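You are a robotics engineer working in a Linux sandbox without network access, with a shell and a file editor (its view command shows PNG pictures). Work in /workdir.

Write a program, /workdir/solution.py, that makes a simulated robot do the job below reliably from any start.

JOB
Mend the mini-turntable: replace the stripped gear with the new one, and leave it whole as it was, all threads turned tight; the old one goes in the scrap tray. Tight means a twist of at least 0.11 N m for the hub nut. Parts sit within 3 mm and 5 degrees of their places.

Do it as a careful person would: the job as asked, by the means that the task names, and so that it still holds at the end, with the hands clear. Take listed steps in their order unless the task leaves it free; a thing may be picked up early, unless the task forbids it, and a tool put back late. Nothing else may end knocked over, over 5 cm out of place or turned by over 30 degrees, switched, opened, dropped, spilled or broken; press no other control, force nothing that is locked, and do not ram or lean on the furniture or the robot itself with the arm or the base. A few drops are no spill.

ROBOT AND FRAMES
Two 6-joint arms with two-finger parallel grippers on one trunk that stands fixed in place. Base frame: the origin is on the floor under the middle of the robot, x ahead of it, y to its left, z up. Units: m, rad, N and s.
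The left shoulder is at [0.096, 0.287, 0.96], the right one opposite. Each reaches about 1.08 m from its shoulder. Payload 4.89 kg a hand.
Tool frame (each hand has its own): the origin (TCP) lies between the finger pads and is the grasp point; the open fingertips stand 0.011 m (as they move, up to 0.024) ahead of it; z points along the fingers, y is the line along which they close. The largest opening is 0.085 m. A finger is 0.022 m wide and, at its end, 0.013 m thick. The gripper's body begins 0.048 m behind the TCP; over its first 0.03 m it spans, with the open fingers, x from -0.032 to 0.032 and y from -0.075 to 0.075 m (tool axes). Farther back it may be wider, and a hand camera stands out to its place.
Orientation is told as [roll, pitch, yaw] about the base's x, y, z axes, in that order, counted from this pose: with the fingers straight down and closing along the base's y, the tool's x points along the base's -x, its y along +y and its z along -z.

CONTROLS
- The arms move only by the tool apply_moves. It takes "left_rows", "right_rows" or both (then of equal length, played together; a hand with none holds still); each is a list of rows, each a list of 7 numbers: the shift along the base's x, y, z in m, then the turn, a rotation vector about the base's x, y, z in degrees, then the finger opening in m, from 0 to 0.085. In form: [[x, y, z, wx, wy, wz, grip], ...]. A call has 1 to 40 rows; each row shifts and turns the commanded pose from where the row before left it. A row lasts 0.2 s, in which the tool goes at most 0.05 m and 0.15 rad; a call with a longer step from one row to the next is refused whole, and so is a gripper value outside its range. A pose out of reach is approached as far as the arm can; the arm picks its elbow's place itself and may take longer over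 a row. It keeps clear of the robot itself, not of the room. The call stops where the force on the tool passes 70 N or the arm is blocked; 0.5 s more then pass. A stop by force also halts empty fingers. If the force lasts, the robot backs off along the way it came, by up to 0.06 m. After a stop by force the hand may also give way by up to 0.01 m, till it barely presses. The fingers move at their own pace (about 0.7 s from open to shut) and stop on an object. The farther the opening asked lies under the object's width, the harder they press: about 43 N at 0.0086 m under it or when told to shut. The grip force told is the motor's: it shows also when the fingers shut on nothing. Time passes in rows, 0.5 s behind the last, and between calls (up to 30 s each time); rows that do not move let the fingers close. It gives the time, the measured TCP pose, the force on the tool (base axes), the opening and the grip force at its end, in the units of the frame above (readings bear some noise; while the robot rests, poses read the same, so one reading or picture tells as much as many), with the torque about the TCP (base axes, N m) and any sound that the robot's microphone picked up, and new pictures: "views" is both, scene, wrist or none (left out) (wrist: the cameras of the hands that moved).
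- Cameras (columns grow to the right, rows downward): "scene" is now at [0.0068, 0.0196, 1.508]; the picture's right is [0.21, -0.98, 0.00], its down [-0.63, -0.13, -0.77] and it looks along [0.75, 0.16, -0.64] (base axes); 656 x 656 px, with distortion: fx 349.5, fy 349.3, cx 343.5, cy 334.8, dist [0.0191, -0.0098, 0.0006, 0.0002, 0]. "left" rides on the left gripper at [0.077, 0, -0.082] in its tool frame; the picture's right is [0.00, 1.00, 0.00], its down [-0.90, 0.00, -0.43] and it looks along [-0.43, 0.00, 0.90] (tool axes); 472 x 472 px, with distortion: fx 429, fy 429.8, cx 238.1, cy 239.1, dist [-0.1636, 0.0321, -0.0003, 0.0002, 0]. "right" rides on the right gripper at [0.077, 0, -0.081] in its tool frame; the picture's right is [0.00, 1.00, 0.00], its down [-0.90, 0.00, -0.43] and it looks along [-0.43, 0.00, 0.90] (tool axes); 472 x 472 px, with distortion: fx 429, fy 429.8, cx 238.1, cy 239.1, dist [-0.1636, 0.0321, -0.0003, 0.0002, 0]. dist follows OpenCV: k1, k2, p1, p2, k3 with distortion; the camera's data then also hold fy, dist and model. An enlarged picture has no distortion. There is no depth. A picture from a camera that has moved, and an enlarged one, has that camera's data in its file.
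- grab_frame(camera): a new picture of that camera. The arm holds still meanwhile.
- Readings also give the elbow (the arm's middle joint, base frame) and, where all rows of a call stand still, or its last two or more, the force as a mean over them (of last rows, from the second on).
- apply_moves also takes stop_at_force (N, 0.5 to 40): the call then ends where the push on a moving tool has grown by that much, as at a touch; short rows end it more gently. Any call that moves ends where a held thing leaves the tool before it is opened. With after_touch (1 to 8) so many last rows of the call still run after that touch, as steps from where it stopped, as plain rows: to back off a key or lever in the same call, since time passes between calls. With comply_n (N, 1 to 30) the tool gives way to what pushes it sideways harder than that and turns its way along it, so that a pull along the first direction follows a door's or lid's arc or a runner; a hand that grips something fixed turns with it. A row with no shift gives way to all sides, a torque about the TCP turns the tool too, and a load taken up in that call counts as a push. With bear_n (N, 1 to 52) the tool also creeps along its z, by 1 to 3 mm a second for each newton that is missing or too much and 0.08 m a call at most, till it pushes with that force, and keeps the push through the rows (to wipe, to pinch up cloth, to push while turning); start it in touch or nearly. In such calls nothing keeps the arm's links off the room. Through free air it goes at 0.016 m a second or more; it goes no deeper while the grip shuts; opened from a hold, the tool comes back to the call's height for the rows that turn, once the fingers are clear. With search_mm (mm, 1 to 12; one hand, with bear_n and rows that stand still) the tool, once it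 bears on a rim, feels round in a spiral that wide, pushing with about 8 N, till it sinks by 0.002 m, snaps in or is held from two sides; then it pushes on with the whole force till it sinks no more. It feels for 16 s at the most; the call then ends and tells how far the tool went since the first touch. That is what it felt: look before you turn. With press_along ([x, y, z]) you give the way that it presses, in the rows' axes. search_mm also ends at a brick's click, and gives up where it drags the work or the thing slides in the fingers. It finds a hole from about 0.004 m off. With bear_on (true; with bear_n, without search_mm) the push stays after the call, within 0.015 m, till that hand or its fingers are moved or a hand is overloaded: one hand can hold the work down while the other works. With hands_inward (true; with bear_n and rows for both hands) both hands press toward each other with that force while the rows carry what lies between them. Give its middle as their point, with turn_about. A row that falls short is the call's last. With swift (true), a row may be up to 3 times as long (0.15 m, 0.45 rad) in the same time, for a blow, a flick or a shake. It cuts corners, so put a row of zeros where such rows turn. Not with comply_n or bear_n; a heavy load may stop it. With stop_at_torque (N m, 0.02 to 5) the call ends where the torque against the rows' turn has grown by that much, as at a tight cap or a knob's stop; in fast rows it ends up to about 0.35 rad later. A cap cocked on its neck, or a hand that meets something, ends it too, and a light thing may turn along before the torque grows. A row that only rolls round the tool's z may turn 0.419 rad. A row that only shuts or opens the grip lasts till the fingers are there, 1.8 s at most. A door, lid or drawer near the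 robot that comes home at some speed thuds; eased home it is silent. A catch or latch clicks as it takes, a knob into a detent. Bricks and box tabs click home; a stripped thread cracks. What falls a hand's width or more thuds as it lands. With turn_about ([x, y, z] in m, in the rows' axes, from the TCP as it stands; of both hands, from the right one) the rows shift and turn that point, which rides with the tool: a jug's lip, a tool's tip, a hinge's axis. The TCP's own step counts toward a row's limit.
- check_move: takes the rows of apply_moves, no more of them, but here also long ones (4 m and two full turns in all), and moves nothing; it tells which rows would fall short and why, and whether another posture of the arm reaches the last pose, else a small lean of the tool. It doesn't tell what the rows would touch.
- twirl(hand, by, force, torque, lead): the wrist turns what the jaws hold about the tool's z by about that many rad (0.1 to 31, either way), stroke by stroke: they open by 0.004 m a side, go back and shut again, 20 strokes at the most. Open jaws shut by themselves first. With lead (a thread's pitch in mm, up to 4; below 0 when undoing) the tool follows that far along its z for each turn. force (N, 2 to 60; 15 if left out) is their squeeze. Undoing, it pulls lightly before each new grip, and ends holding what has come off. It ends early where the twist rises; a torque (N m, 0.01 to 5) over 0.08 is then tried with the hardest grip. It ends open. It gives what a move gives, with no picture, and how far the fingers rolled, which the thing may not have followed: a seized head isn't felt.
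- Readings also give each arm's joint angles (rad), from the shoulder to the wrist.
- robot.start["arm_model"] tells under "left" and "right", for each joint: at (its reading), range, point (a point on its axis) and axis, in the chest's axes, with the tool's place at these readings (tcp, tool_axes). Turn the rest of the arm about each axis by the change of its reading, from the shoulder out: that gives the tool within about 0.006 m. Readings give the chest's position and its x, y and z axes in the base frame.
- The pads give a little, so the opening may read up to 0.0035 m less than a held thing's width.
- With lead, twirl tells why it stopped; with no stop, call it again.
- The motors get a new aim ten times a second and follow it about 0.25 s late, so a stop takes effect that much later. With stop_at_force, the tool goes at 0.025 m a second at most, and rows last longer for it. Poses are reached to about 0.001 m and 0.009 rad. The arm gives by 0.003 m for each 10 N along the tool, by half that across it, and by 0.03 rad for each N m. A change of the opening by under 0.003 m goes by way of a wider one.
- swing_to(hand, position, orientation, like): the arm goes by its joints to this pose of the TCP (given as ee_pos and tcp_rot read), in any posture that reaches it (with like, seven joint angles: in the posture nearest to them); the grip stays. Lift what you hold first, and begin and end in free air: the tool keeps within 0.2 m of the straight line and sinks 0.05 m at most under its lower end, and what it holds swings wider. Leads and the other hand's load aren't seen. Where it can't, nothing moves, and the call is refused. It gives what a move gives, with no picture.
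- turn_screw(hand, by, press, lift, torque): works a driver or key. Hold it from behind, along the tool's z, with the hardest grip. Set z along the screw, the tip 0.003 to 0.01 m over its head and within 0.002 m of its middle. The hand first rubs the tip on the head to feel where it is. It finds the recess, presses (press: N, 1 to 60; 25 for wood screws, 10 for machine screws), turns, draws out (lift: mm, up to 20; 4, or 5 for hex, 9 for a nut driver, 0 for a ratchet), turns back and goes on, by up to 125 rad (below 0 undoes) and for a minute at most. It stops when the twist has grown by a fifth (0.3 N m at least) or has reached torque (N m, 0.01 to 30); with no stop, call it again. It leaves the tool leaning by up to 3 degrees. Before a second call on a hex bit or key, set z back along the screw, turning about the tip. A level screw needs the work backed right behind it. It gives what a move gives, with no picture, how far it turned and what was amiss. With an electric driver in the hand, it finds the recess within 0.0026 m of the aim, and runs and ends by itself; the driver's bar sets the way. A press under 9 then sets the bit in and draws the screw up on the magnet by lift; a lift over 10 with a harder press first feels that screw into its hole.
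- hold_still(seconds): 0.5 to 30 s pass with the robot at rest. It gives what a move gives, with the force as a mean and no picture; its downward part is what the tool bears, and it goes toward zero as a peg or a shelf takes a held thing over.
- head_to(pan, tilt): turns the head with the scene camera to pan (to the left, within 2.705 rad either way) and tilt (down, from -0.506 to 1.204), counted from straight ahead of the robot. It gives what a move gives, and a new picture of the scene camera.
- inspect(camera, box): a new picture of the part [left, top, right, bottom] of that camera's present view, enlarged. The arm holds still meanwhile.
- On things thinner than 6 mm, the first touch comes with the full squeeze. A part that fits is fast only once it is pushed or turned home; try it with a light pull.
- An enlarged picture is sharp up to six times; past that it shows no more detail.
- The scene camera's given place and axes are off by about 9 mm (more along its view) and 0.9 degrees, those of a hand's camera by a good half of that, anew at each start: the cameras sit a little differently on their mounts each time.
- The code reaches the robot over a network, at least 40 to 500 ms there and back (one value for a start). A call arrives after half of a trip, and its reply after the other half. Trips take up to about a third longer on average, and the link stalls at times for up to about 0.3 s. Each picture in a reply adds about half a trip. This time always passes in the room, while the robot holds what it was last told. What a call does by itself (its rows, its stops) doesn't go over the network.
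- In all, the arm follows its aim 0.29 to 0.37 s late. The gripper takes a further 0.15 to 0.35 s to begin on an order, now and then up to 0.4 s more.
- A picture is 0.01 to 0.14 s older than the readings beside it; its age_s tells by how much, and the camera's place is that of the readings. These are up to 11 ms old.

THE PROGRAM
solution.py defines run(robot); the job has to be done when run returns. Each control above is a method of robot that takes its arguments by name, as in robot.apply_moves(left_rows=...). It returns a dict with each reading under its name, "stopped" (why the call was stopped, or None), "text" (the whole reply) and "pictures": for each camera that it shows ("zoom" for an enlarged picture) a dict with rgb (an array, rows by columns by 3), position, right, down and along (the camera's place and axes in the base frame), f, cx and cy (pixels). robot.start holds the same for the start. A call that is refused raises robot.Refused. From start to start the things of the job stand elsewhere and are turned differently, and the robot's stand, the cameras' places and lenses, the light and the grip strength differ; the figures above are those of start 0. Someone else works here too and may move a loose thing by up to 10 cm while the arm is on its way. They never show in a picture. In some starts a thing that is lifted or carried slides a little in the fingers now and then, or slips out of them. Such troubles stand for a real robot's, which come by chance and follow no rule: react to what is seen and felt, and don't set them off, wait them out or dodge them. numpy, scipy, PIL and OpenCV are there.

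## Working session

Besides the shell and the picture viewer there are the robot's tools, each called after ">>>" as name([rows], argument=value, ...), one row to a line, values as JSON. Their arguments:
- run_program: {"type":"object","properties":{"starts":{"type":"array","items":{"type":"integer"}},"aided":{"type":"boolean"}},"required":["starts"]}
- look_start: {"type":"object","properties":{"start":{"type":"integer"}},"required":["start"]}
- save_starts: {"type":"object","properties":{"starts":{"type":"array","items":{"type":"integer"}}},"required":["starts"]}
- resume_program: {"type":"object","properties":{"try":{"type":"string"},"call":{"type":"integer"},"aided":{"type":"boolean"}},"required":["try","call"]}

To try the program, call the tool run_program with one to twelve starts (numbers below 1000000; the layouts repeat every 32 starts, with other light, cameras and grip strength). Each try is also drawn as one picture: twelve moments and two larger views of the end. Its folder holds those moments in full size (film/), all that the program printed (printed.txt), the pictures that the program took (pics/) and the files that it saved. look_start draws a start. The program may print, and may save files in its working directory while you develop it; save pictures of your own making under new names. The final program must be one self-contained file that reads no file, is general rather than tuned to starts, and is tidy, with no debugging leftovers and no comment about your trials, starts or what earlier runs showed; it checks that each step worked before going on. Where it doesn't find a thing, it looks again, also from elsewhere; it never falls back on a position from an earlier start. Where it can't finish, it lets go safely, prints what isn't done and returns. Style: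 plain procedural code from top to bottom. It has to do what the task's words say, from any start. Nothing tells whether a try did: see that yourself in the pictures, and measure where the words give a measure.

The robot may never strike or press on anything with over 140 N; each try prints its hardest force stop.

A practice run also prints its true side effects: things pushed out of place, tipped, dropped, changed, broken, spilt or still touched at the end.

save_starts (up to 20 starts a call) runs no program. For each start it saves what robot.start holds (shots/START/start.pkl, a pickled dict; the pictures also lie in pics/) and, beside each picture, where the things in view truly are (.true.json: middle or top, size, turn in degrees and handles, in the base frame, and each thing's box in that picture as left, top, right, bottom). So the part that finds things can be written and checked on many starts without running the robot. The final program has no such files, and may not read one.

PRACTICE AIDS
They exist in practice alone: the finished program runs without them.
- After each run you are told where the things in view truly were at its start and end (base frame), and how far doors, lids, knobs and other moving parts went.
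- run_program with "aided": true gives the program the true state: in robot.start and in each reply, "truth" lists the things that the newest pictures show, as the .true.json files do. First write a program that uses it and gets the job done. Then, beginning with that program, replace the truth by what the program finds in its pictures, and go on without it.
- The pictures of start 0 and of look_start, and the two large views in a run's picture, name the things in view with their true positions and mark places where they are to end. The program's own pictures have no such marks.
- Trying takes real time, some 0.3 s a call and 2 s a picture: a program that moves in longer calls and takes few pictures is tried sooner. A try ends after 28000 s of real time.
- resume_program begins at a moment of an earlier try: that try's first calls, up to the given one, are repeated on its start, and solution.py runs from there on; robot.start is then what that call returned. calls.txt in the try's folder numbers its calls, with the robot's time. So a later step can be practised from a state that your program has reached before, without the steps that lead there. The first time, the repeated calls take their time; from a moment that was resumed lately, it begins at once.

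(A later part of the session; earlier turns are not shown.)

View /workdir/v/a.png

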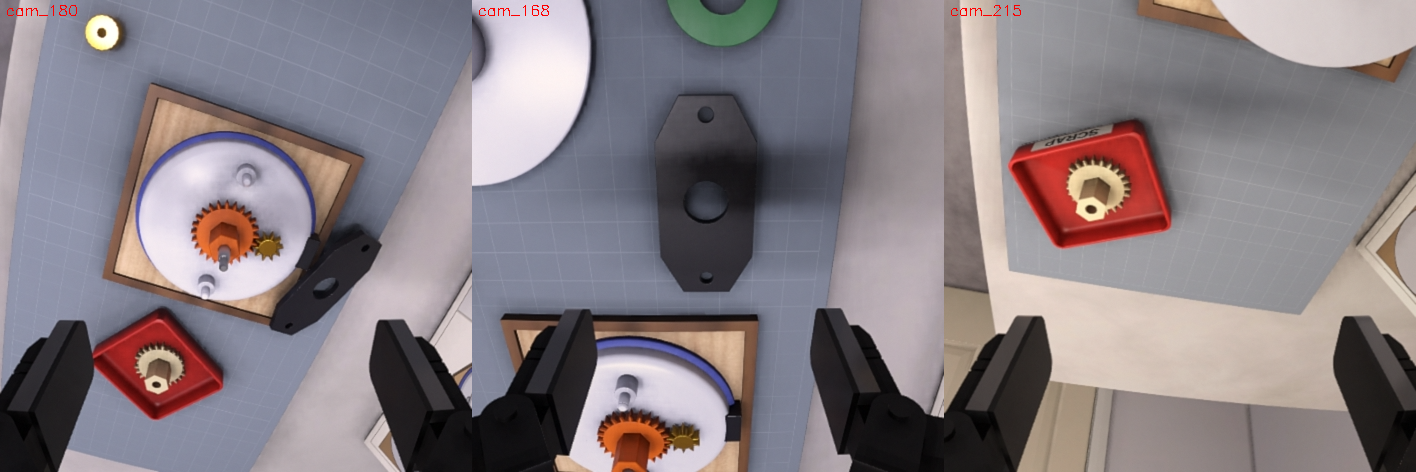

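```bash
cd /workdir && ls && cat build.sh && wc -l src/*.py && cat src/1_see.py
```

```text
__pycache__
_tail.py
build.sh
geo.py
lg.sh
lib.py
m1.py
m2.py
m3.py
m4.py
m5.py
mkresume.py
mont.py
par0.json
pics
r_probe.py
r_tail.py
runs
shots
solution.py
src
start0
t2.py
t_cal.py
t_common.py
t_hand.py
t_held.py
t_off.py
t_plan.py
t_scene.py
t_v.py
v
#!/bin/bash
cd /workdir
if [ "$1" = final ]; then cat src/1_see.py src/2_arm.py src/3_job.py > solution.py
else cat src/1_see.py src/2_arm.py src/3_job.py src/9_dev.py $1 > solution.py; fi
python3 -m py_compile solution.py && wc -l solution.py
  424 src/1_see.py
  181 src/2_arm.py
  652 src/3_job.py
   58 src/9_dev.py
 1315 total
"""Replace the stripped gear of the mini-turntable.

The turntable is a stack on one spindle: gear, bridge, slip ring, platter and
hub nut. The program takes the stack apart onto the repair board, lays the old
gear in the scrap tray and builds the stack up again with the new gear.

Things are found by laying the edges of their known shapes over the pictures.
A pose is a 4 x 4 matrix in the base frame; a thing's origin is the middle of
its foot.
"""
import cv2
import numpy as np
from scipy.spatial.transform import Rotation

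# ---------------------------------------------------------------------------
# Poses
# ---------------------------------------------------------------------------


def steps_to_poses(steps):
    """Poses from rows of a shift and a rotation vector."""
    steps = np.array(steps, float, ndmin=2)
    poses = np.tile(np.eye(4), (len(steps), 1, 1))
    poses[:, :3, :3] = Rotation.from_rotvec(steps[:, 3:]).as_matrix()
    poses[:, :3, 3] = steps[:, :3]
    return poses


def offset(x=0.0, y=0.0, z=0.0, roll=0.0, pitch=0.0, yaw=0.0):
    """One pose from a shift and a rotation vector."""
    return steps_to_poses([x, y, z, roll, pitch, yaw])[0]


def step_between(start, end):
    """Shift and rotation vector from one pose to another, in base axes."""
    turn = Rotation.from_matrix(end[:3, :3] @ start[:3, :3].T)
    return np.r_[end[:3, 3] - start[:3, 3], turn.as_rotvec()]


def transform(poses, points):
    return points @ np.swapaxes(poses[..., :3, :3], -1, -2) + poses[..., None, :3, 3]


def yaw_of(pose):
    return np.arctan2(pose[1, 0] - pose[0, 1], pose[0, 0] + pose[1, 1])


def tilt_of(pose):
    return np.arccos(min(1.0, abs(pose[2, 2])))


def wrapped(angle, period=2 * np.pi):
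    return (angle + period / 2) % period - period / 2


def apart(one, other):
    """Level distance between two poses."""
    return np.linalg.norm(one[:2, 3] - other[:2, 3])


# ---------------------------------------------------------------------------
# Shapes, given in mm
# ---------------------------------------------------------------------------

FAR, ANY, NEAR = -1, 0, 1  # the side of a thing on which an edge shows


def circle(radius, x=0, y=0, corners=None):
    corners = corners or max(16, int(8 * np.sqrt(radius)))
    angles = (np.arange(corners) + 0.5) * 2 * np.pi / corners
    reach = radius / np.cos(np.pi / corners)
    return np.c_[x + reach * np.cos(angles), y + reach * np.sin(angles)]


def rectangle(half_x, half_y, x=0, y=0):
    return np.array([[1, 1], [-1, 1], [-1, -1], [1, -1]]) * [half_x, half_y] + [x, y]


def edge(outline, height, side=ANY, spacing=6, closed=True):
    """Rows of a point, the tangent there and the side, along an outline."""
    rows = []
    for start, end in list(zip(outline, np.roll(outline, -1, axis=0)))[:None if closed else -1]:
        length = np.linalg.norm(end - start)
        count = max(1, int(length / spacing))
        for share in (np.arange(count) + 0.5) / count:
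            point = start + share * (end - start)
            rows.append([*point / 1000, height / 1000, *(end - start) / length, 0, side])
    return np.array(rows)


def solid(outline, foot, top):
    """The corners of a convex prism: those of its foot, then those of its top."""
    return np.array([[*point, height] for height in (foot, top) for point in outline]) / 1000


def patch(outline, height):
    """Points at which a thing's colour is read."""
    return np.array([[*point, height] for point in outline]) / 1000


def gear_shape(colour):
    hexagon = circle(10, corners=6)
    tooth = np.array([22 - 1.3j, 25.5, 22 + 1.3j])
    teeth = [tooth * np.exp(1j * np.radians(angle)) for angle in range(0, 360, 15)]
    return dict(
        edges=np.vstack([edge(circle(4.2), 32), edge(hexagon, 32, spacing=2),
                         edge(hexagon, 8, NEAR, spacing=3), edge(circle(21), 8)]
                        + [edge(np.c_[t.real, t.imag], 7.3, closed=False) for t in teeth]),
        solids=[solid(circle(25.5), 0, 7), solid(hexagon, 8, 32)],
        patch=patch(circle(16, corners=8), 8), colour=colour, period=np.pi / 3)


BRIDGE_OUTLINE = np.array([[58, 13.5], [34, 27], [-34, 27], [-58, 13.5],
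                           [-58, -13.5], [-34, -27], [34, -27], [58, -13.5]])

# colour: ranges of hue (degrees), saturation and value.
# period: the turn after which the shape looks the same, 0 if it is round.
SHAPES = {
    "old gear": gear_shape([(25, 75), (0.1, 0.6), (0.15, 1)]),
    "new gear": gear_shape([(9, 36), (0.6, 1), (0.15, 1)]),
    "bridge": dict(
        edges=np.vstack([edge(BRIDGE_OUTLINE, 6, FAR, 4), edge(BRIDGE_OUTLINE, 0, NEAR, 4),
                         edge(circle(12.6), 6, NEAR)]),
        solids=[solid(BRIDGE_OUTLINE, 0, 6)],
        patch=patch(np.vstack([rectangle(22, 18), rectangle(38, 12)]), 6),
        colour=[(-180, 180), (0, 0.5), (0, 0.45)], period=np.pi),
    "ring": dict(
        edges=np.vstack([edge(circle(27), 8, FAR), edge(circle(27), 0, NEAR), edge(circle(12.4), 8)]),
        solids=[solid(circle(27), 0, 8)],
        patch=patch(circle(20, corners=8), 8), colour=[(95, 170), (0.3, 1), (0.05, 1)], period=0),
    "platter": dict(
        edges=np.vstack([edge(circle(74.7), 5.2, FAR), edge(circle(75), 5, NEAR),
                         edge(circle(20), 5.8, NEAR), edge(circle(4.2), 21.6)]),
        solids=[solid(circle(75), 0, 5), solid(circle(20), 5, 21.5)],
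        patch=patch(circle(55, corners=8), 5), colour=[(-180, 180), (0, 0.25), (0.3, 1)], period=0),
    "nut": dict(
        edges=np.vstack([edge(circle(11.8, corners=40), 13.5, FAR), edge(circle(11.8, corners=12), 2, NEAR),
                         edge(circle(3.3, corners=20), 14)]),
        solids=[solid(circle(12), 0, 14)],
        patch=patch(circle(7.5, corners=8), 14), colour=[(25, 65), (0.25, 1), (0.05, 1)], period=0),
    "tray": dict(
        edges=np.vstack([edge(rectangle(49, 44.5), 21.5, FAR), edge(rectangle(49, 44.5), 1, NEAR)]),
        solids=[solid(rectangle(50, 45), 0, 22)],
        patch=patch(circle(35, corners=8), 10), colour=[(-15, 10), (0.5, 1), (0.12, 1)], period=np.pi),
    "base": dict(
        edges=np.vstack([edge(circle(71.9), 5.8, NEAR), edge(circle(67), 18.8, FAR)]),
        solids=[solid(circle(67), 6, 19), solid(circle(4), 25, 84),
                solid(circle(5, x=48), 19, 47), solid(circle(5, x=-48), 19, 47)],
        patch=patch(circle(58, corners=8), 19), colour=[(-180, 180), (0, 0.25), (0.3, 1)], period=0),
    "frame": dict(
        edges=np.vstack([edge(rectangle(84.3, 84.3), 7.8, FAR), edge(rectangle(83.9, 83.9), 5.8, NEAR)]),
        solids=[solid(rectangle(84, 84), 0, 8)],
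        patch=patch(np.vstack([rectangle(80, 80), rectangle(80, 60)]), 8),
        colour=[(5, 60), (0.15, 0.9), (0.05, 1)], period=np.pi / 2),
}

# The frame's x runs along the board, its y toward the board's back edge.
BOARD_OUTLINE = rectangle(340, 150, y=-20)

# The foot of each part of the stack over the board, in m, from the top down.
SEATS = {"nut": 0.072, "platter": 0.0498, "ring": 0.042, "bridge": 0.036, "old gear": 0.025, "new gear": 0.025}


def seated_edges(name):
    return SHAPES[name]["edges"] + [0, 0, SEATS[name], 0, 0, 0, 0]


# The whole turntable from afar, its round top from near, and the board under it.
SHAPES["turntable"] = dict(
    SHAPES["platter"], edges=np.vstack([edge(circle(75), 53), edge(rectangle(84, 84), 4, spacing=12)]),
    solids=[solid(circle(75), 50, 55)], patch=patch(circle(55, corners=8), 55), period=np.pi / 2)
SHAPES["top"] = dict(
    SHAPES["nut"], edges=np.vstack([seated_edges("platter")[:-51], seated_edges("nut")]),
    solids=[solid(circle(12), 72, 86)], patch=patch(circle(7.5, corners=8), 86))
SHAPES["board"] = dict(
    SHAPES["turntable"], edges=np.vstack([SHAPES["turntable"]["edges"], edge(BOARD_OUTLINE, 0, spacing=15)]),
    period=2 * np.pi)


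def finger_solids(opening):
    """The fingers and their links in the hand's frame: x is the heading, z points up the arm."""
    half = 500 * opening
    tips = [solid(rectangle(11, 6.5, y=side * (half + 6.5)), half * half / 160 - 24, 25) for side in (-1, 1)]
    return tips + [solid(rectangle(15, 18, y=side * (half + 19)), 16, 48) for side in (-1, 1)]


HAND_BODY = [solid(rectangle(34, 75), 48, 80), solid(circle(45, corners=8), 80, 150),
             solid(rectangle(22, 25, x=-77), 65, 110)]


# ---------------------------------------------------------------------------
# Pictures
# ---------------------------------------------------------------------------


def camera_pose(picture):
    pose = offset(*picture["position"])
    pose[:3, :3] = Rotation.from_matrix(np.column_stack([picture[key] for key in ("right", "down", "along")])).as_matrix()
    return pose


def make_view(picture, frame):
    """A picture made ready for matching; frame is the pose of its camera."""
    smooth = cv2.GaussianBlur(np.float32(picture["rgb"]), (0, 0), 0.7)
    return dict(
        frame=frame, smooth=smooth, hsv=cv2.cvtColor(smooth / 255, cv2.COLOR_RGB2HSV),
        focal=np.array([picture["f"], picture.get("fy", picture["f"])]),
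        centre=np.array([picture["cx"], picture["cy"]]), dist=picture.get("dist", np.zeros(5)),
        clear=np.pad(np.ones(np.array(smooth.shape[:2]) - 6, np.float32), 3))


def project(view, points):
    """Pixels of points in the base frame."""
    local = (points - view["frame"][:3, 3]) @ view["frame"][:3, :3]
    depth = np.maximum(local[..., 2], 0.005)
    x, y = local[..., 0] / depth, local[..., 1] / depth
    k1, k2, p1, p2, k3 = view["dist"]
    square = np.minimum(x * x + y * y, 2.5)
    gain = 1 + square * (k1 + square * (k2 + square * k3))
    return view["centre"] + view["focal"] * np.stack([
        x * gain + 2 * p1 * x * y + p2 * (square + 2 * x * x),
        y * gain + 2 * p2 * x * y + p1 * (square + 2 * y * y)], axis=-1)


def sample(image, pixels):
    """The image's values at a table of pixels; zero outside it."""
    if pixels.size == 0:
        return np.zeros(pixels.shape[:2] + image.shape[2:])
    return cv2.remap(image, np.float32(np.clip(pixels, -9, 9999)), None, cv2.INTER_LINEAR)


def covered(view, solids):
    """The view with the parts of it that these solids hide struck out."""
    clear = view["clear"].copy()
    for corners in solids:
        hull = cv2.convexHull(np.int32(np.round(np.clip(project(view, corners), -9999, 9999))))
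        cv2.fillConvexPoly(clear, hull, 0)
        cv2.polylines(clear, [hull], True, 0, 3)
    return dict(view, clear=clear)


def trace(view, edges, poses):
    """Pixels and directions of the edges at each pose, and whether they show."""
    points = transform(poses, edges[:, :3])
    turns = np.swapaxes(poses[:, :3, :3], 1, 2)
    pixels = project(view, points)
    along = project(view, points + 0.0005 * edges[:, 3:6] @ turns) - pixels
    along /= np.linalg.norm(along, axis=-1, keepdims=True) + 1e-9
    to_camera = view["frame"][:3, 3] - points
    outward = np.cross(edges[:, 3:6], [0, 0, 1]) @ turns
    facing = (outward * to_camera).sum(axis=-1)
    return pixels, along, (facing * edges[:, 6] >= 0) & (sample(view["clear"], pixels) > 0.9)


def open_edges(view, shape, pose):
    """The edges of a shape that its own higher solids do not hide."""
    edges = shape["edges"]
    pixels = project(view, transform(pose, edges[:, :3]))[None]
    keep = np.ones(len(edges), bool)
    for corners in shape["solids"]:
        hidden = sample(covered(view, [transform(pose, corners)])["clear"], pixels)[0] < 0.9
        lower = edges[:, 2] < corners[:, 2].max() - 0.002
        own_foot = (edges[:, 6] == NEAR) & (edges[:, 2] >= corners[:, 2].min() - 0.0001)
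        keep &= ~(hidden & lower & ~own_foot)
    return edges[keep]


def edge_field(view, blur):
    """How strongly, and in which direction, an edge runs near each pixel."""
    image = np.log(view["smooth"] + 25)
    across, down = cv2.Sobel(image, -1, 1, 0) / 8, cv2.Sobel(image, -1, 0, 1) / 8
    tensor = np.dstack([(down * down - across * across).sum(axis=2), (-2 * across * down).sum(axis=2),
                        (down * down + across * across).sum(axis=2)])
    tensor = cv2.GaussianBlur(tensor, (0, 0), blur)
    return tensor[..., :2] / (tensor[..., 2:] + 0.002 / blur)


def likeness(view, field, edges, poses):
    """From 0 to 1: how well the edges lie on those of the picture at each pose."""
    pixels, along, shows = trace(view, edges, poses)
    found = sample(field, pixels)
    agree = (found[..., 0] * (along[..., 0] ** 2 - along[..., 1] ** 2)
             + found[..., 1] * 2 * along[..., 0] * along[..., 1])
    return (agree * shows).sum(axis=1) / np.maximum(shows.sum(axis=1), 0.3 * len(edges))


def colour_share(view, shape, poses):
    """The share of the shape's patch that has the shape's colour at each pose."""
    hsv = view["hsv"].copy()
    hsv[..., 0] = wrapped(hsv[..., 0], 360)
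    low, high = np.array(shape["colour"], float).T
    mask = np.float32(cv2.inRange(hsv, low, high) > 0) * view["clear"]
    shares = []
    for first in range(0, len(poses), 20000):
        pixels = project(view, transform(poses[first:first + 20000], shape["patch"]))
        shares.append(sample(mask, pixels).sum(axis=1) / np.maximum(sample(view["clear"], pixels).sum(axis=1), 3))
    return np.concatenate(shares)


def ranked(view, edges, poses, blur):
    """The poses in the order of their likeness, the best first."""
    field = edge_field(view, blur)
    scores = [likeness(view, field, edges, poses[first:first + 2000]) for first in range(0, len(poses), 2000)]
    return poses[np.argsort(-np.concatenate(scores))]


def grid(pose, **axes):
    """Poses round a pose; each named axis is given as (span to either side, step)."""
    ranges = []
    for name in ("x", "y", "z", "roll", "pitch", "yaw"):
        span, step = axes.get(name, (0, 1))
        ranges.append(step * np.arange(-round(span / step), round(span / step) + 1))
    return pose @ steps_to_poses(np.stack(np.meshgrid(*ranges), axis=-1).reshape(-1, 6))


def nearest_edges(view, edges, pose, width):
    """For the edges that show: their points, the picture's edge beside each, and its normal."""
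    pixels, along, shows = (values[0] for values in trace(view, edges, pose[None]))
    normals = along[:, ::-1] * [1, -1]
    shifts = np.arange(-width - 1, width + 1.01, 0.5)
    lines = pixels[:, None] + shifts[:, None] * normals[:, None]
    profile = np.mean([sample(view["smooth"], lines + k * along[:, None]) for k in (-1, 0, 1)], axis=0)
    slope = np.linalg.norm(profile[:, 2:] - profile[:, :-2], axis=2)
    before, middle, after, shifts = slope[:, :-2], slope[:, 1:-1], slope[:, 2:], shifts[2:-2]
    weight = middle * (middle >= before) * (middle >= after) * np.exp(-(shifts / width) ** 2)
    weight *= sample(view["clear"], lines[:, 2:-2]) > 0.9
    best = np.arange(len(edges)), weight.argmax(axis=1)
    bend = np.minimum(before[best] - 2 * middle[best] + after[best], -1e-6)
    shift = shifts[best[1]] + 0.25 * (before[best] - after[best]) / bend
    good = shows & (weight[best] > 3)
    return edges[good, :3], (pixels + shift[:, None] * normals)[good], normals[good]


def fit(views, shape, pose, slack, widths, mount_slack=(0,) * 6, seeds=None):
    """Fit a shape's pose, and with mount_slack the camera's mount, to the views.

    A slack is the likely error along x, y, z and round them; 0 keeps that value.
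    Edges are sought within each width in turn (pixels), at first round the seeds,
    which are poses as each view alone shows them.
    Gives the pose, the mount's correction and the median miss in pixels.
    """
    slack = np.r_[slack, mount_slack].astype(float)
    free = np.flatnonzero(slack)
    change = np.zeros(12)
    seeds = seeds or [pose] * len(views)
    edges = [open_edges(view, shape, seed) for view, seed in zip(views, seeds)]

    def applied(values):
        move, mount = steps_to_poses(values.reshape(2, 6))
        return pose @ move, [dict(view, frame=view["frame"] @ mount) for view in views]

    def misses(values):
        moved, turned = applied(values)
        return np.concatenate([((project(view, transform(moved, points)) - pixels) * normals).sum(axis=1)
                               for view, (points, pixels, normals) in zip(turned, matches)])

    for width in widths:
        matches = [nearest_edges(*triple, width) for triple in zip(applied(change)[1], edges, seeds)]
        if sum(len(points) for points, _, _ in matches) < 8:
            return pose, np.eye(4), np.inf
        for _ in range(5):
            miss = misses(change)
            slopes = np.column_stack([(misses(change + 1e-6 * np.eye(12)[k]) - miss) / 1e-6 for k in free])
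            weighted = slopes.T / (1 + (miss / max(0.4, 1.5 * np.median(abs(miss)))) ** 2)
            change[free] -= np.linalg.solve(weighted @ slopes + np.diag(slack[free] ** -2),
                                            weighted @ miss + change[free] / slack[free] ** 2)
        seeds = [applied(change)[0]] * len(views)
    return seeds[0], offset(*change[6:]), np.median(abs(misses(change)))


def pixel_size(view, pose):
    return np.linalg.norm(pose[:3, 3] - view["frame"][:3, 3]) / view["focal"][0]


def radius_of(shape):
    return np.linalg.norm(shape["edges"][:, :2], axis=1).max()


def quality(view, shape, pose):
    """The likeness at this pose, or 0 where the colour is not the shape's."""
    edges = open_edges(view, shape, pose)
    if len(edges) < 12 or colour_share(view, shape, pose[None])[0] < 0.5:
        return 0.0
    return likeness(view, edge_field(view, 0.8), edges, pose[None])[0]


def match_near(view, shape, guess, span=0.004, turn=0.15, rise=0.0):
    """The pose near a guess at which the shape fits best, and its quality.

    It may shift by span and turn by turn in its own plane, and leave that plane by rise.
    """
    edges = open_edges(view, shape, guess)
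    if len(edges) < 12:
        return guess, 0.0
    pixel = pixel_size(view, guess)
    swell = rise * radius_of(shape) / (pixel * pixel * view["focal"][0])
    step = (2 + swell / 2) * pixel
    turn = min(turn, shape["period"] / 2)
    poses = grid(guess, x=(span, step), y=(span, step), yaw=(turn, np.radians(2.5)))
    pose = fit([view], shape, ranked(view, edges, poses, 1.2 + swell / 2)[0],
               [0.005, 0.005, rise, 0, 0, turn], (round(3 + 1.5 * swell), round(2 + swell / 2), 2))[0]
    return pose, quality(view, shape, pose)


def match_wide(view, shape, centre, span, rise=0.0, allowed=None):
    """The best level pose of the shape in a wide square, and its quality."""
    pixel = pixel_size(view, centre)
    step = max(radius_of(shape) / 16, 0.002, 2.5 * pixel)
    places = grid(centre, x=(span, step), y=(span, step))
    places = places[colour_share(view, shape, places) > 0.2]
    if allowed and len(places):
        places = places[allowed(places)]
    turns = grid(np.eye(4), yaw=(shape["period"] / 2, np.radians(10)))
    poses = (places[:, None] @ turns).reshape(-1, 4, 4)
    if len(poses):
        poses = poses[colour_share(view, shape, poses) >= 0.5]
    if len(poses):
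        poses = ranked(view, shape["edges"][::2], poses, 0.6 * step / pixel)
    best = centre, 0.0
    for _ in range(4):
        if len(poses):
            best = max(best, match_near(view, shape, poses[0], step, np.pi / 6, rise), key=lambda pair: pair[1])
            poses = poses[np.linalg.norm(poses[:, :2, 3] - poses[0, :2, 3], axis=1) > 0.02]
    return best
```

```bash
cd /workdir && cat src/2_arm.py && cat src/9_dev.py
```

```text
# ---------------------------------------------------------------------------
# Moving the arms
# ---------------------------------------------------------------------------
# The job is a dict. Of it, "hand" is the hand at work, "aim" the pose that it
# was last sent to, "held" the name of the part in it, "hold" that part's pose
# in the hand's frame, and "things" the poses of the things as last seen.

HANDS = ("left", "right")
WIDE_OPEN = 0.085
TRAVEL_HEIGHT = 0.14  # of the TCP over the board: a held part clears the spindle
JOINT_MARGIN = 0.17
EASY_REACH = 0.68  # from the arm's root: there the hand can lean to any side


def command(job, control, **arguments):
    """Run one of the robot's controls and keep its readings."""
    reply = getattr(job["robot"], control)(**arguments)
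    job["readings"].update(reply)
    return reply


def reading(job, name):
    return job["readings"][f"{job['hand']}_{name}"]


def hand_pose(job):
    """The hand's pose; with no turn, the fingers point down and the camera looks along x."""
    pose = offset(*reading(job, "ee_pos"))
    pose[:3, :3] = Rotation.from_euler("xyz", reading(job, "tcp_rot")).as_matrix()
    return pose


def raised(pose, height):
    return offset(z=height) @ pose


def arm_root(job, hand):
    return job["chest"] @ offset(*job["arms"][hand]["point"][0])


def bearing(job, hand, pose):
    """The direction from the arm's root to a pose."""
    x, y = pose[:2, 3] - arm_root(job, hand)[:2, 3]
    return np.arctan2(y, x)


def joints_for(job, hand, goal):
    """The joint angles that put the hand at a pose, or None if it is out of reach."""
    arm = job["arms"][hand]
    points, axes, at = (np.array(arm[key]) for key in ("point", "axis", "at"))
    low, high = np.array(arm["range"]).T
    home = offset(*arm["tcp"])
    home[:3, :3] = np.array(arm["tool_axes"]).T * [-1, 1, -1]
    swing = wrapped(bearing(job, hand, goal) - bearing(job, hand, job["chest"] @ home))
    goal = np.linalg.inv(job["chest"]) @ goal
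    angles = at.copy()
    angles[0] += swing * axes[0, 2]
    angles[-1] += wrapped(yaw_of(goal) - yaw_of(home) - swing) * axes[-1, 2]
    for _ in range(20):
        chain, lines = np.eye(4), []
        for point, axis, turn in zip(points, axes, angles - at):
            lines.append([chain[:3, :3] @ point + chain[:3, 3], chain[:3, :3] @ axis])
            link = np.eye(4)
            link[:3, :3] = cv2.Rodrigues(axis * turn)[0]
            link[:3, 3] = point - link[:3, :3] @ point
            chain = chain @ link
        reached, lines = chain @ home, np.array(lines)
        miss = step_between(reached, goal)
        if np.linalg.norm(miss) < 0.0005:
            angles[-1] = wrapped(angles[-1])
            return angles if low[-1] + JOINT_MARGIN < angles[-1] < high[-1] - JOINT_MARGIN else None
        slopes = np.c_[np.cross(lines[:, 1], reached[:3, 3] - lines[:, 0]), lines[:, 1]]
        step = slopes @ np.linalg.solve(slopes.T @ slopes + 1e-4 * np.eye(6), miss)
        angles += step / max(1, 2.5 * abs(step).max())
        margin = np.minimum(JOINT_MARGIN, (high - low) / 2)
        angles[:-1] = np.clip(angles, low + margin, high - margin)[:-1]
    return None


def can_reach(job, hand, *poses):
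    return all(joints_for(job, hand, pose) is not None for pose in poses)


def holding(job, name):
    return abs(reading(job, "grip_width") - GRIPS[name]["width"]) < 0.004


def way_to(job, goal, length):
    """The poses along a straight line to a pose, turning the way that the wrist can."""
    hand, start = job["hand"], job["aim"]
    turn = wrapped(yaw_of(goal) - yaw_of(start))
    angles = joints_for(job, hand, goal)
    if angles is not None:
        uprights = np.array(job["arms"][hand]["axis"])[[0, -1], 2]
        by_joints = (angles - reading(job, "joint angles"))[[0, -1]] @ uprights
        turn = by_joints + wrapped(turn - by_joints)
    first, last = (step_between(np.eye(4), offset(yaw=-yaw_of(pose)) @ pose)[3:] for pose in (start, goal))
    shift = goal[:3, 3] - start[:3, 3]
    count = int(max(np.linalg.norm(shift) / length, np.hypot(turn, np.linalg.norm(last - first)) / 0.13)) + 1
    return [offset(*start[:3, 3] + share * shift, yaw=yaw_of(start) + share * turn)
            @ offset(0, 0, 0, *first + share * (last - first)) for share in np.linspace(0, 1, count + 1)]


def move_to(job, goal, length=0.04, **options):
    """Move in steps of this length at most. Gives why the move was stopped, or None."""
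    way = way_to(job, goal, length) + [goal]
    steps = [step_between(one, other) for one, other in zip(way, way[1:])]
    rows = [np.r_[step[:3], np.degrees(step[3:]), job["grip"]].round(6).tolist() for step in steps]
    for first in range(0, len(rows), 40):
        stopped = command(job, "apply_moves", **{job["hand"] + "_rows": rows[first:first + 40]}, **options)["stopped"]
        job["aim"] = hand_pose(job) if stopped else goal
        if job["held"] and ("left the tool" in str(stopped) or not holding(job, job["held"])):
            job["lost at"], job["held"], job["aim"] = hand_pose(job) @ job["hold"], None, hand_pose(job)
            raise RuntimeError("it slipped out of the fingers")
        if stopped:
            return stopped
    return None


def set_grip(job, opening):
    job["grip"] = opening
    move_to(job, job["aim"])


def go_to(job, goal):
    """Move through free air. The joints follow in small steps, so a small miss is only partly believed."""
    for _ in range(3):
        stopped = move_to(job, goal)
        if stopped:
            raise RuntimeError(stopped)
        miss = step_between(goal, hand_pose(job))
        if abs(miss[:3]).max() < 0.0016 and abs(miss[3:]).max() < 0.012:
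            job["aim"] = offset(*0.25 * miss[:3]) @ goal
            return
        job["aim"] = hand_pose(job)
    if abs(miss[:3]).max() > 0.003 or abs(miss[3:]).max() > 0.03:
        raise RuntimeError("the hand did not get to its place")


def travel_to(job, goal):
    """Move high over the board. Where the hand cannot turn at arm's length, it is drawn in first."""
    hand = job["hand"]
    if not can_reach(job, hand, *way_to(job, goal, 0.04)[1:]):
        for pose in (job["aim"], goal):
            outward = pose[:2, 3] - arm_root(job, hand)[:2, 3]
            go_to(job, offset(*outward * min(0, EASY_REACH / np.linalg.norm(outward) - 1)) @ pose)
    go_to(job, goal)


def feel_to(job, height, force, length=0.002):
    """Go straight up or down to a height, but stop at a touch. Gives how far the hand is over it."""
    goal = raised(job["aim"], height - job["aim"][2, 3])
    touched = move_to(job, goal, length, stop_at_force=force)
    over = hand_pose(job)[2, 3] - height
    job["aim"] = raised(goal, over) if touched else goal
    return over


def hover_over(job, pose):
    """Where the hand waits and looks before it comes down to a pose."""
    back = max(0.04, (job["level"] + TRAVEL_HEIGHT - pose[2, 3] - 0.03) / pose[2, 2])
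    return raised(pose, 0.03) @ offset(z=back)


def park(job):
    """Take the hand at work away to the front of its own arm's root."""
    travel_to(job, arm_root(job, job["hand"]) @ offset(x=0.38, z=0.17))


def take_up(job, hand):
    """Make this the hand at work."""
    job["hand"], job["grip"] = hand, WIDE_OPEN
    job["aim"] = hand_pose(job)


def use_hand(job, hand):
    if hand != job["hand"]:
        park(job)
        take_up(job, hand)


# ======== development logging ========
import pickle, time, traceback
_N = [0]; _TRUTH = {}
_NAMES = {"nut": "hub nut", "platter": "mini-turntable platter", "ring": "slip ring", "bridge": "gear bridge",
          "old gear": "stripped gear", "new gear": "gear", "tray": "scrap tray", "base": "mini-turntable base"}
def _f(p): return '(%.1f %.1f %.1f) yaw %.1f tilt %.1f' % (*(p[:3, 3] * 1000), np.degrees(yaw_of(p)), np.degrees(tilt_of(p)))
def _t(name):
    t = _TRUTH.get(_NAMES.get(name))
    return '' if not t else ' TRUE %s foot %s yaw %s tilt %s' % ((t.get('centre') or t.get('top'))[:2], t.get('foot_top_z', [0])[0], t.get('yaw'), t.get('tilt'))
_print = print; _OUT = open('log.txt', 'w')
def print(*a): _print(*a); _print(*a, file=_OUT, flush=True)
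def _log(job, *a): _print('[%d %.0fs]' % (_N[0], job['readings']['clock']), *a, file=_OUT, flush=True)
_command = command
def command(job, control, **k):
    r = _command(job, control, **k); _N[0] += 1
    for t in r.get('truth') or []: _TRUTH[t['name']] = t
    sounds = [l for l in r['text'].split('\n') if 'sound' in l or 'heard' in l]
    if r.get('stopped') or sounds or control == 'twirl':
        _log(job, '   ', control, _f(hand_pose(job)), 'w %.1f' % (1000 * reading(job, 'grip_width')), r.get('fingers rolled', ''), 'TOUCH' if 'as much as was asked' in str(r.get('stopped')) else r.get('stopped'), sounds or '', reading(job, 'wrist_force'), 'aim', _f(job['aim'])[:21])
    if control == 'grab_frame':
        np.save('cam_%03d.npy' % _N[0], np.array([hand_pose(job), job['cameras'][job['hand']], np.eye(4) * reading(job, 'grip_width')]))
        cv2.imwrite('cam_%03d.png' % _N[0], r['pictures'][job['hand']]['rgb'][:, :, ::-1])
        pickle.dump(({k: v for k, v in r['pictures'][job['hand']].items() if k != 'rgb'}, r.get('truth'), {k: v for k, v in job.items() if k != 'robot' and k != 'readings'}), open('cam_%03d.pkl' % _N[0], 'wb'))
    return r
def _wrap(name, before=None, after=None):
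    fn = globals()[name]
    def w(*a, **k):
        if before: before(*a, **k)
        r = fn(*a, **k)
        if after: after(r, *a, **k)
        return r
    globals()[name] = w
_Q = []
def _save(job, tag):
    pickle.dump({k: v for k, v in job.items() if k not in ('robot', 'readings')}, open('state_%03d_%s.pkl' % (_N[0], tag.replace(' ', '_')), 'wb'))
_wrap('quality', after=lambda r, *a: _Q.append(round(float(r), 2)))
def _q():
    q = _Q[-5:]; _Q.clear(); return 'q%s' % q
_wrap('find_board', after=lambda r, job: _log(job, 'board', _f(r), _q()))
_wrap('calibrate', after=lambda r, job, *a: _log(job, 'calibrated', job['hand'], _f(r), np.round(job['cameras'][job['hand']][:3, 3] * 1000, 1), _q(), _t('nut')))
_wrap('search', after=lambda r, job, names, near: [_log(job, 'search', n, _f(job['things'][n]), _q(), _t(n)) for n in names])
_wrap('confirm', after=lambda r, job, n: _log(job, '  confirm', n, r, _f(job['things'][n]), _q(), _t(n)))
_wrap('check_hold', before=lambda job, v: _log(job, '  hold was', _f(job['hold'])), after=lambda r, job, v: _log(job, '  hold', r, _f(job['hold']), _q(), '=>', _f(hand_pose(job) @ job['hold']), _t(job['held'])))
_wrap('check_axis', after=lambda r, job, v: _log(job, '  axis', _f(job['things']['base']), _q(), _t('base')))
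_wrap('check_tray', after=lambda r, job, v: _log(job, '  tray', r, _f(job['things']['tray']), _q(), _t('tray')))
_wrap('shut_on', after=lambda r, job, n, g: _log(job, '  shut', job['hand'], _f(hand_pose(job)), 'w %.1f' % (1000 * reading(job, 'grip_width')), reading(job, 'finger_force')))
_wrap('release', before=lambda job: _log(job, '  release', _f(hand_pose(job) @ job['hold']), reading(job, 'wrist_force')))
_wrap('carry', before=lambda job, n, d: (_log(job, 'CARRY', n, d), _save(job, n + '_' + d)))
_wrap('undo_nut', before=lambda job: (_log(job, 'UNDO'), _save(job, 'undo')))
_wrap('tighten_nut', before=lambda job: (_log(job, 'TIGHTEN'), _save(job, 'tighten')))
_run = run
def run(robot):
    t = time.time()
    try: _run(robot)
    except Exception: print(traceback.format_exc())
    print('real %.0f s, cpu %.0f s, calls %d' % (time.time() - t, time.process_time(), _N[0]))
```

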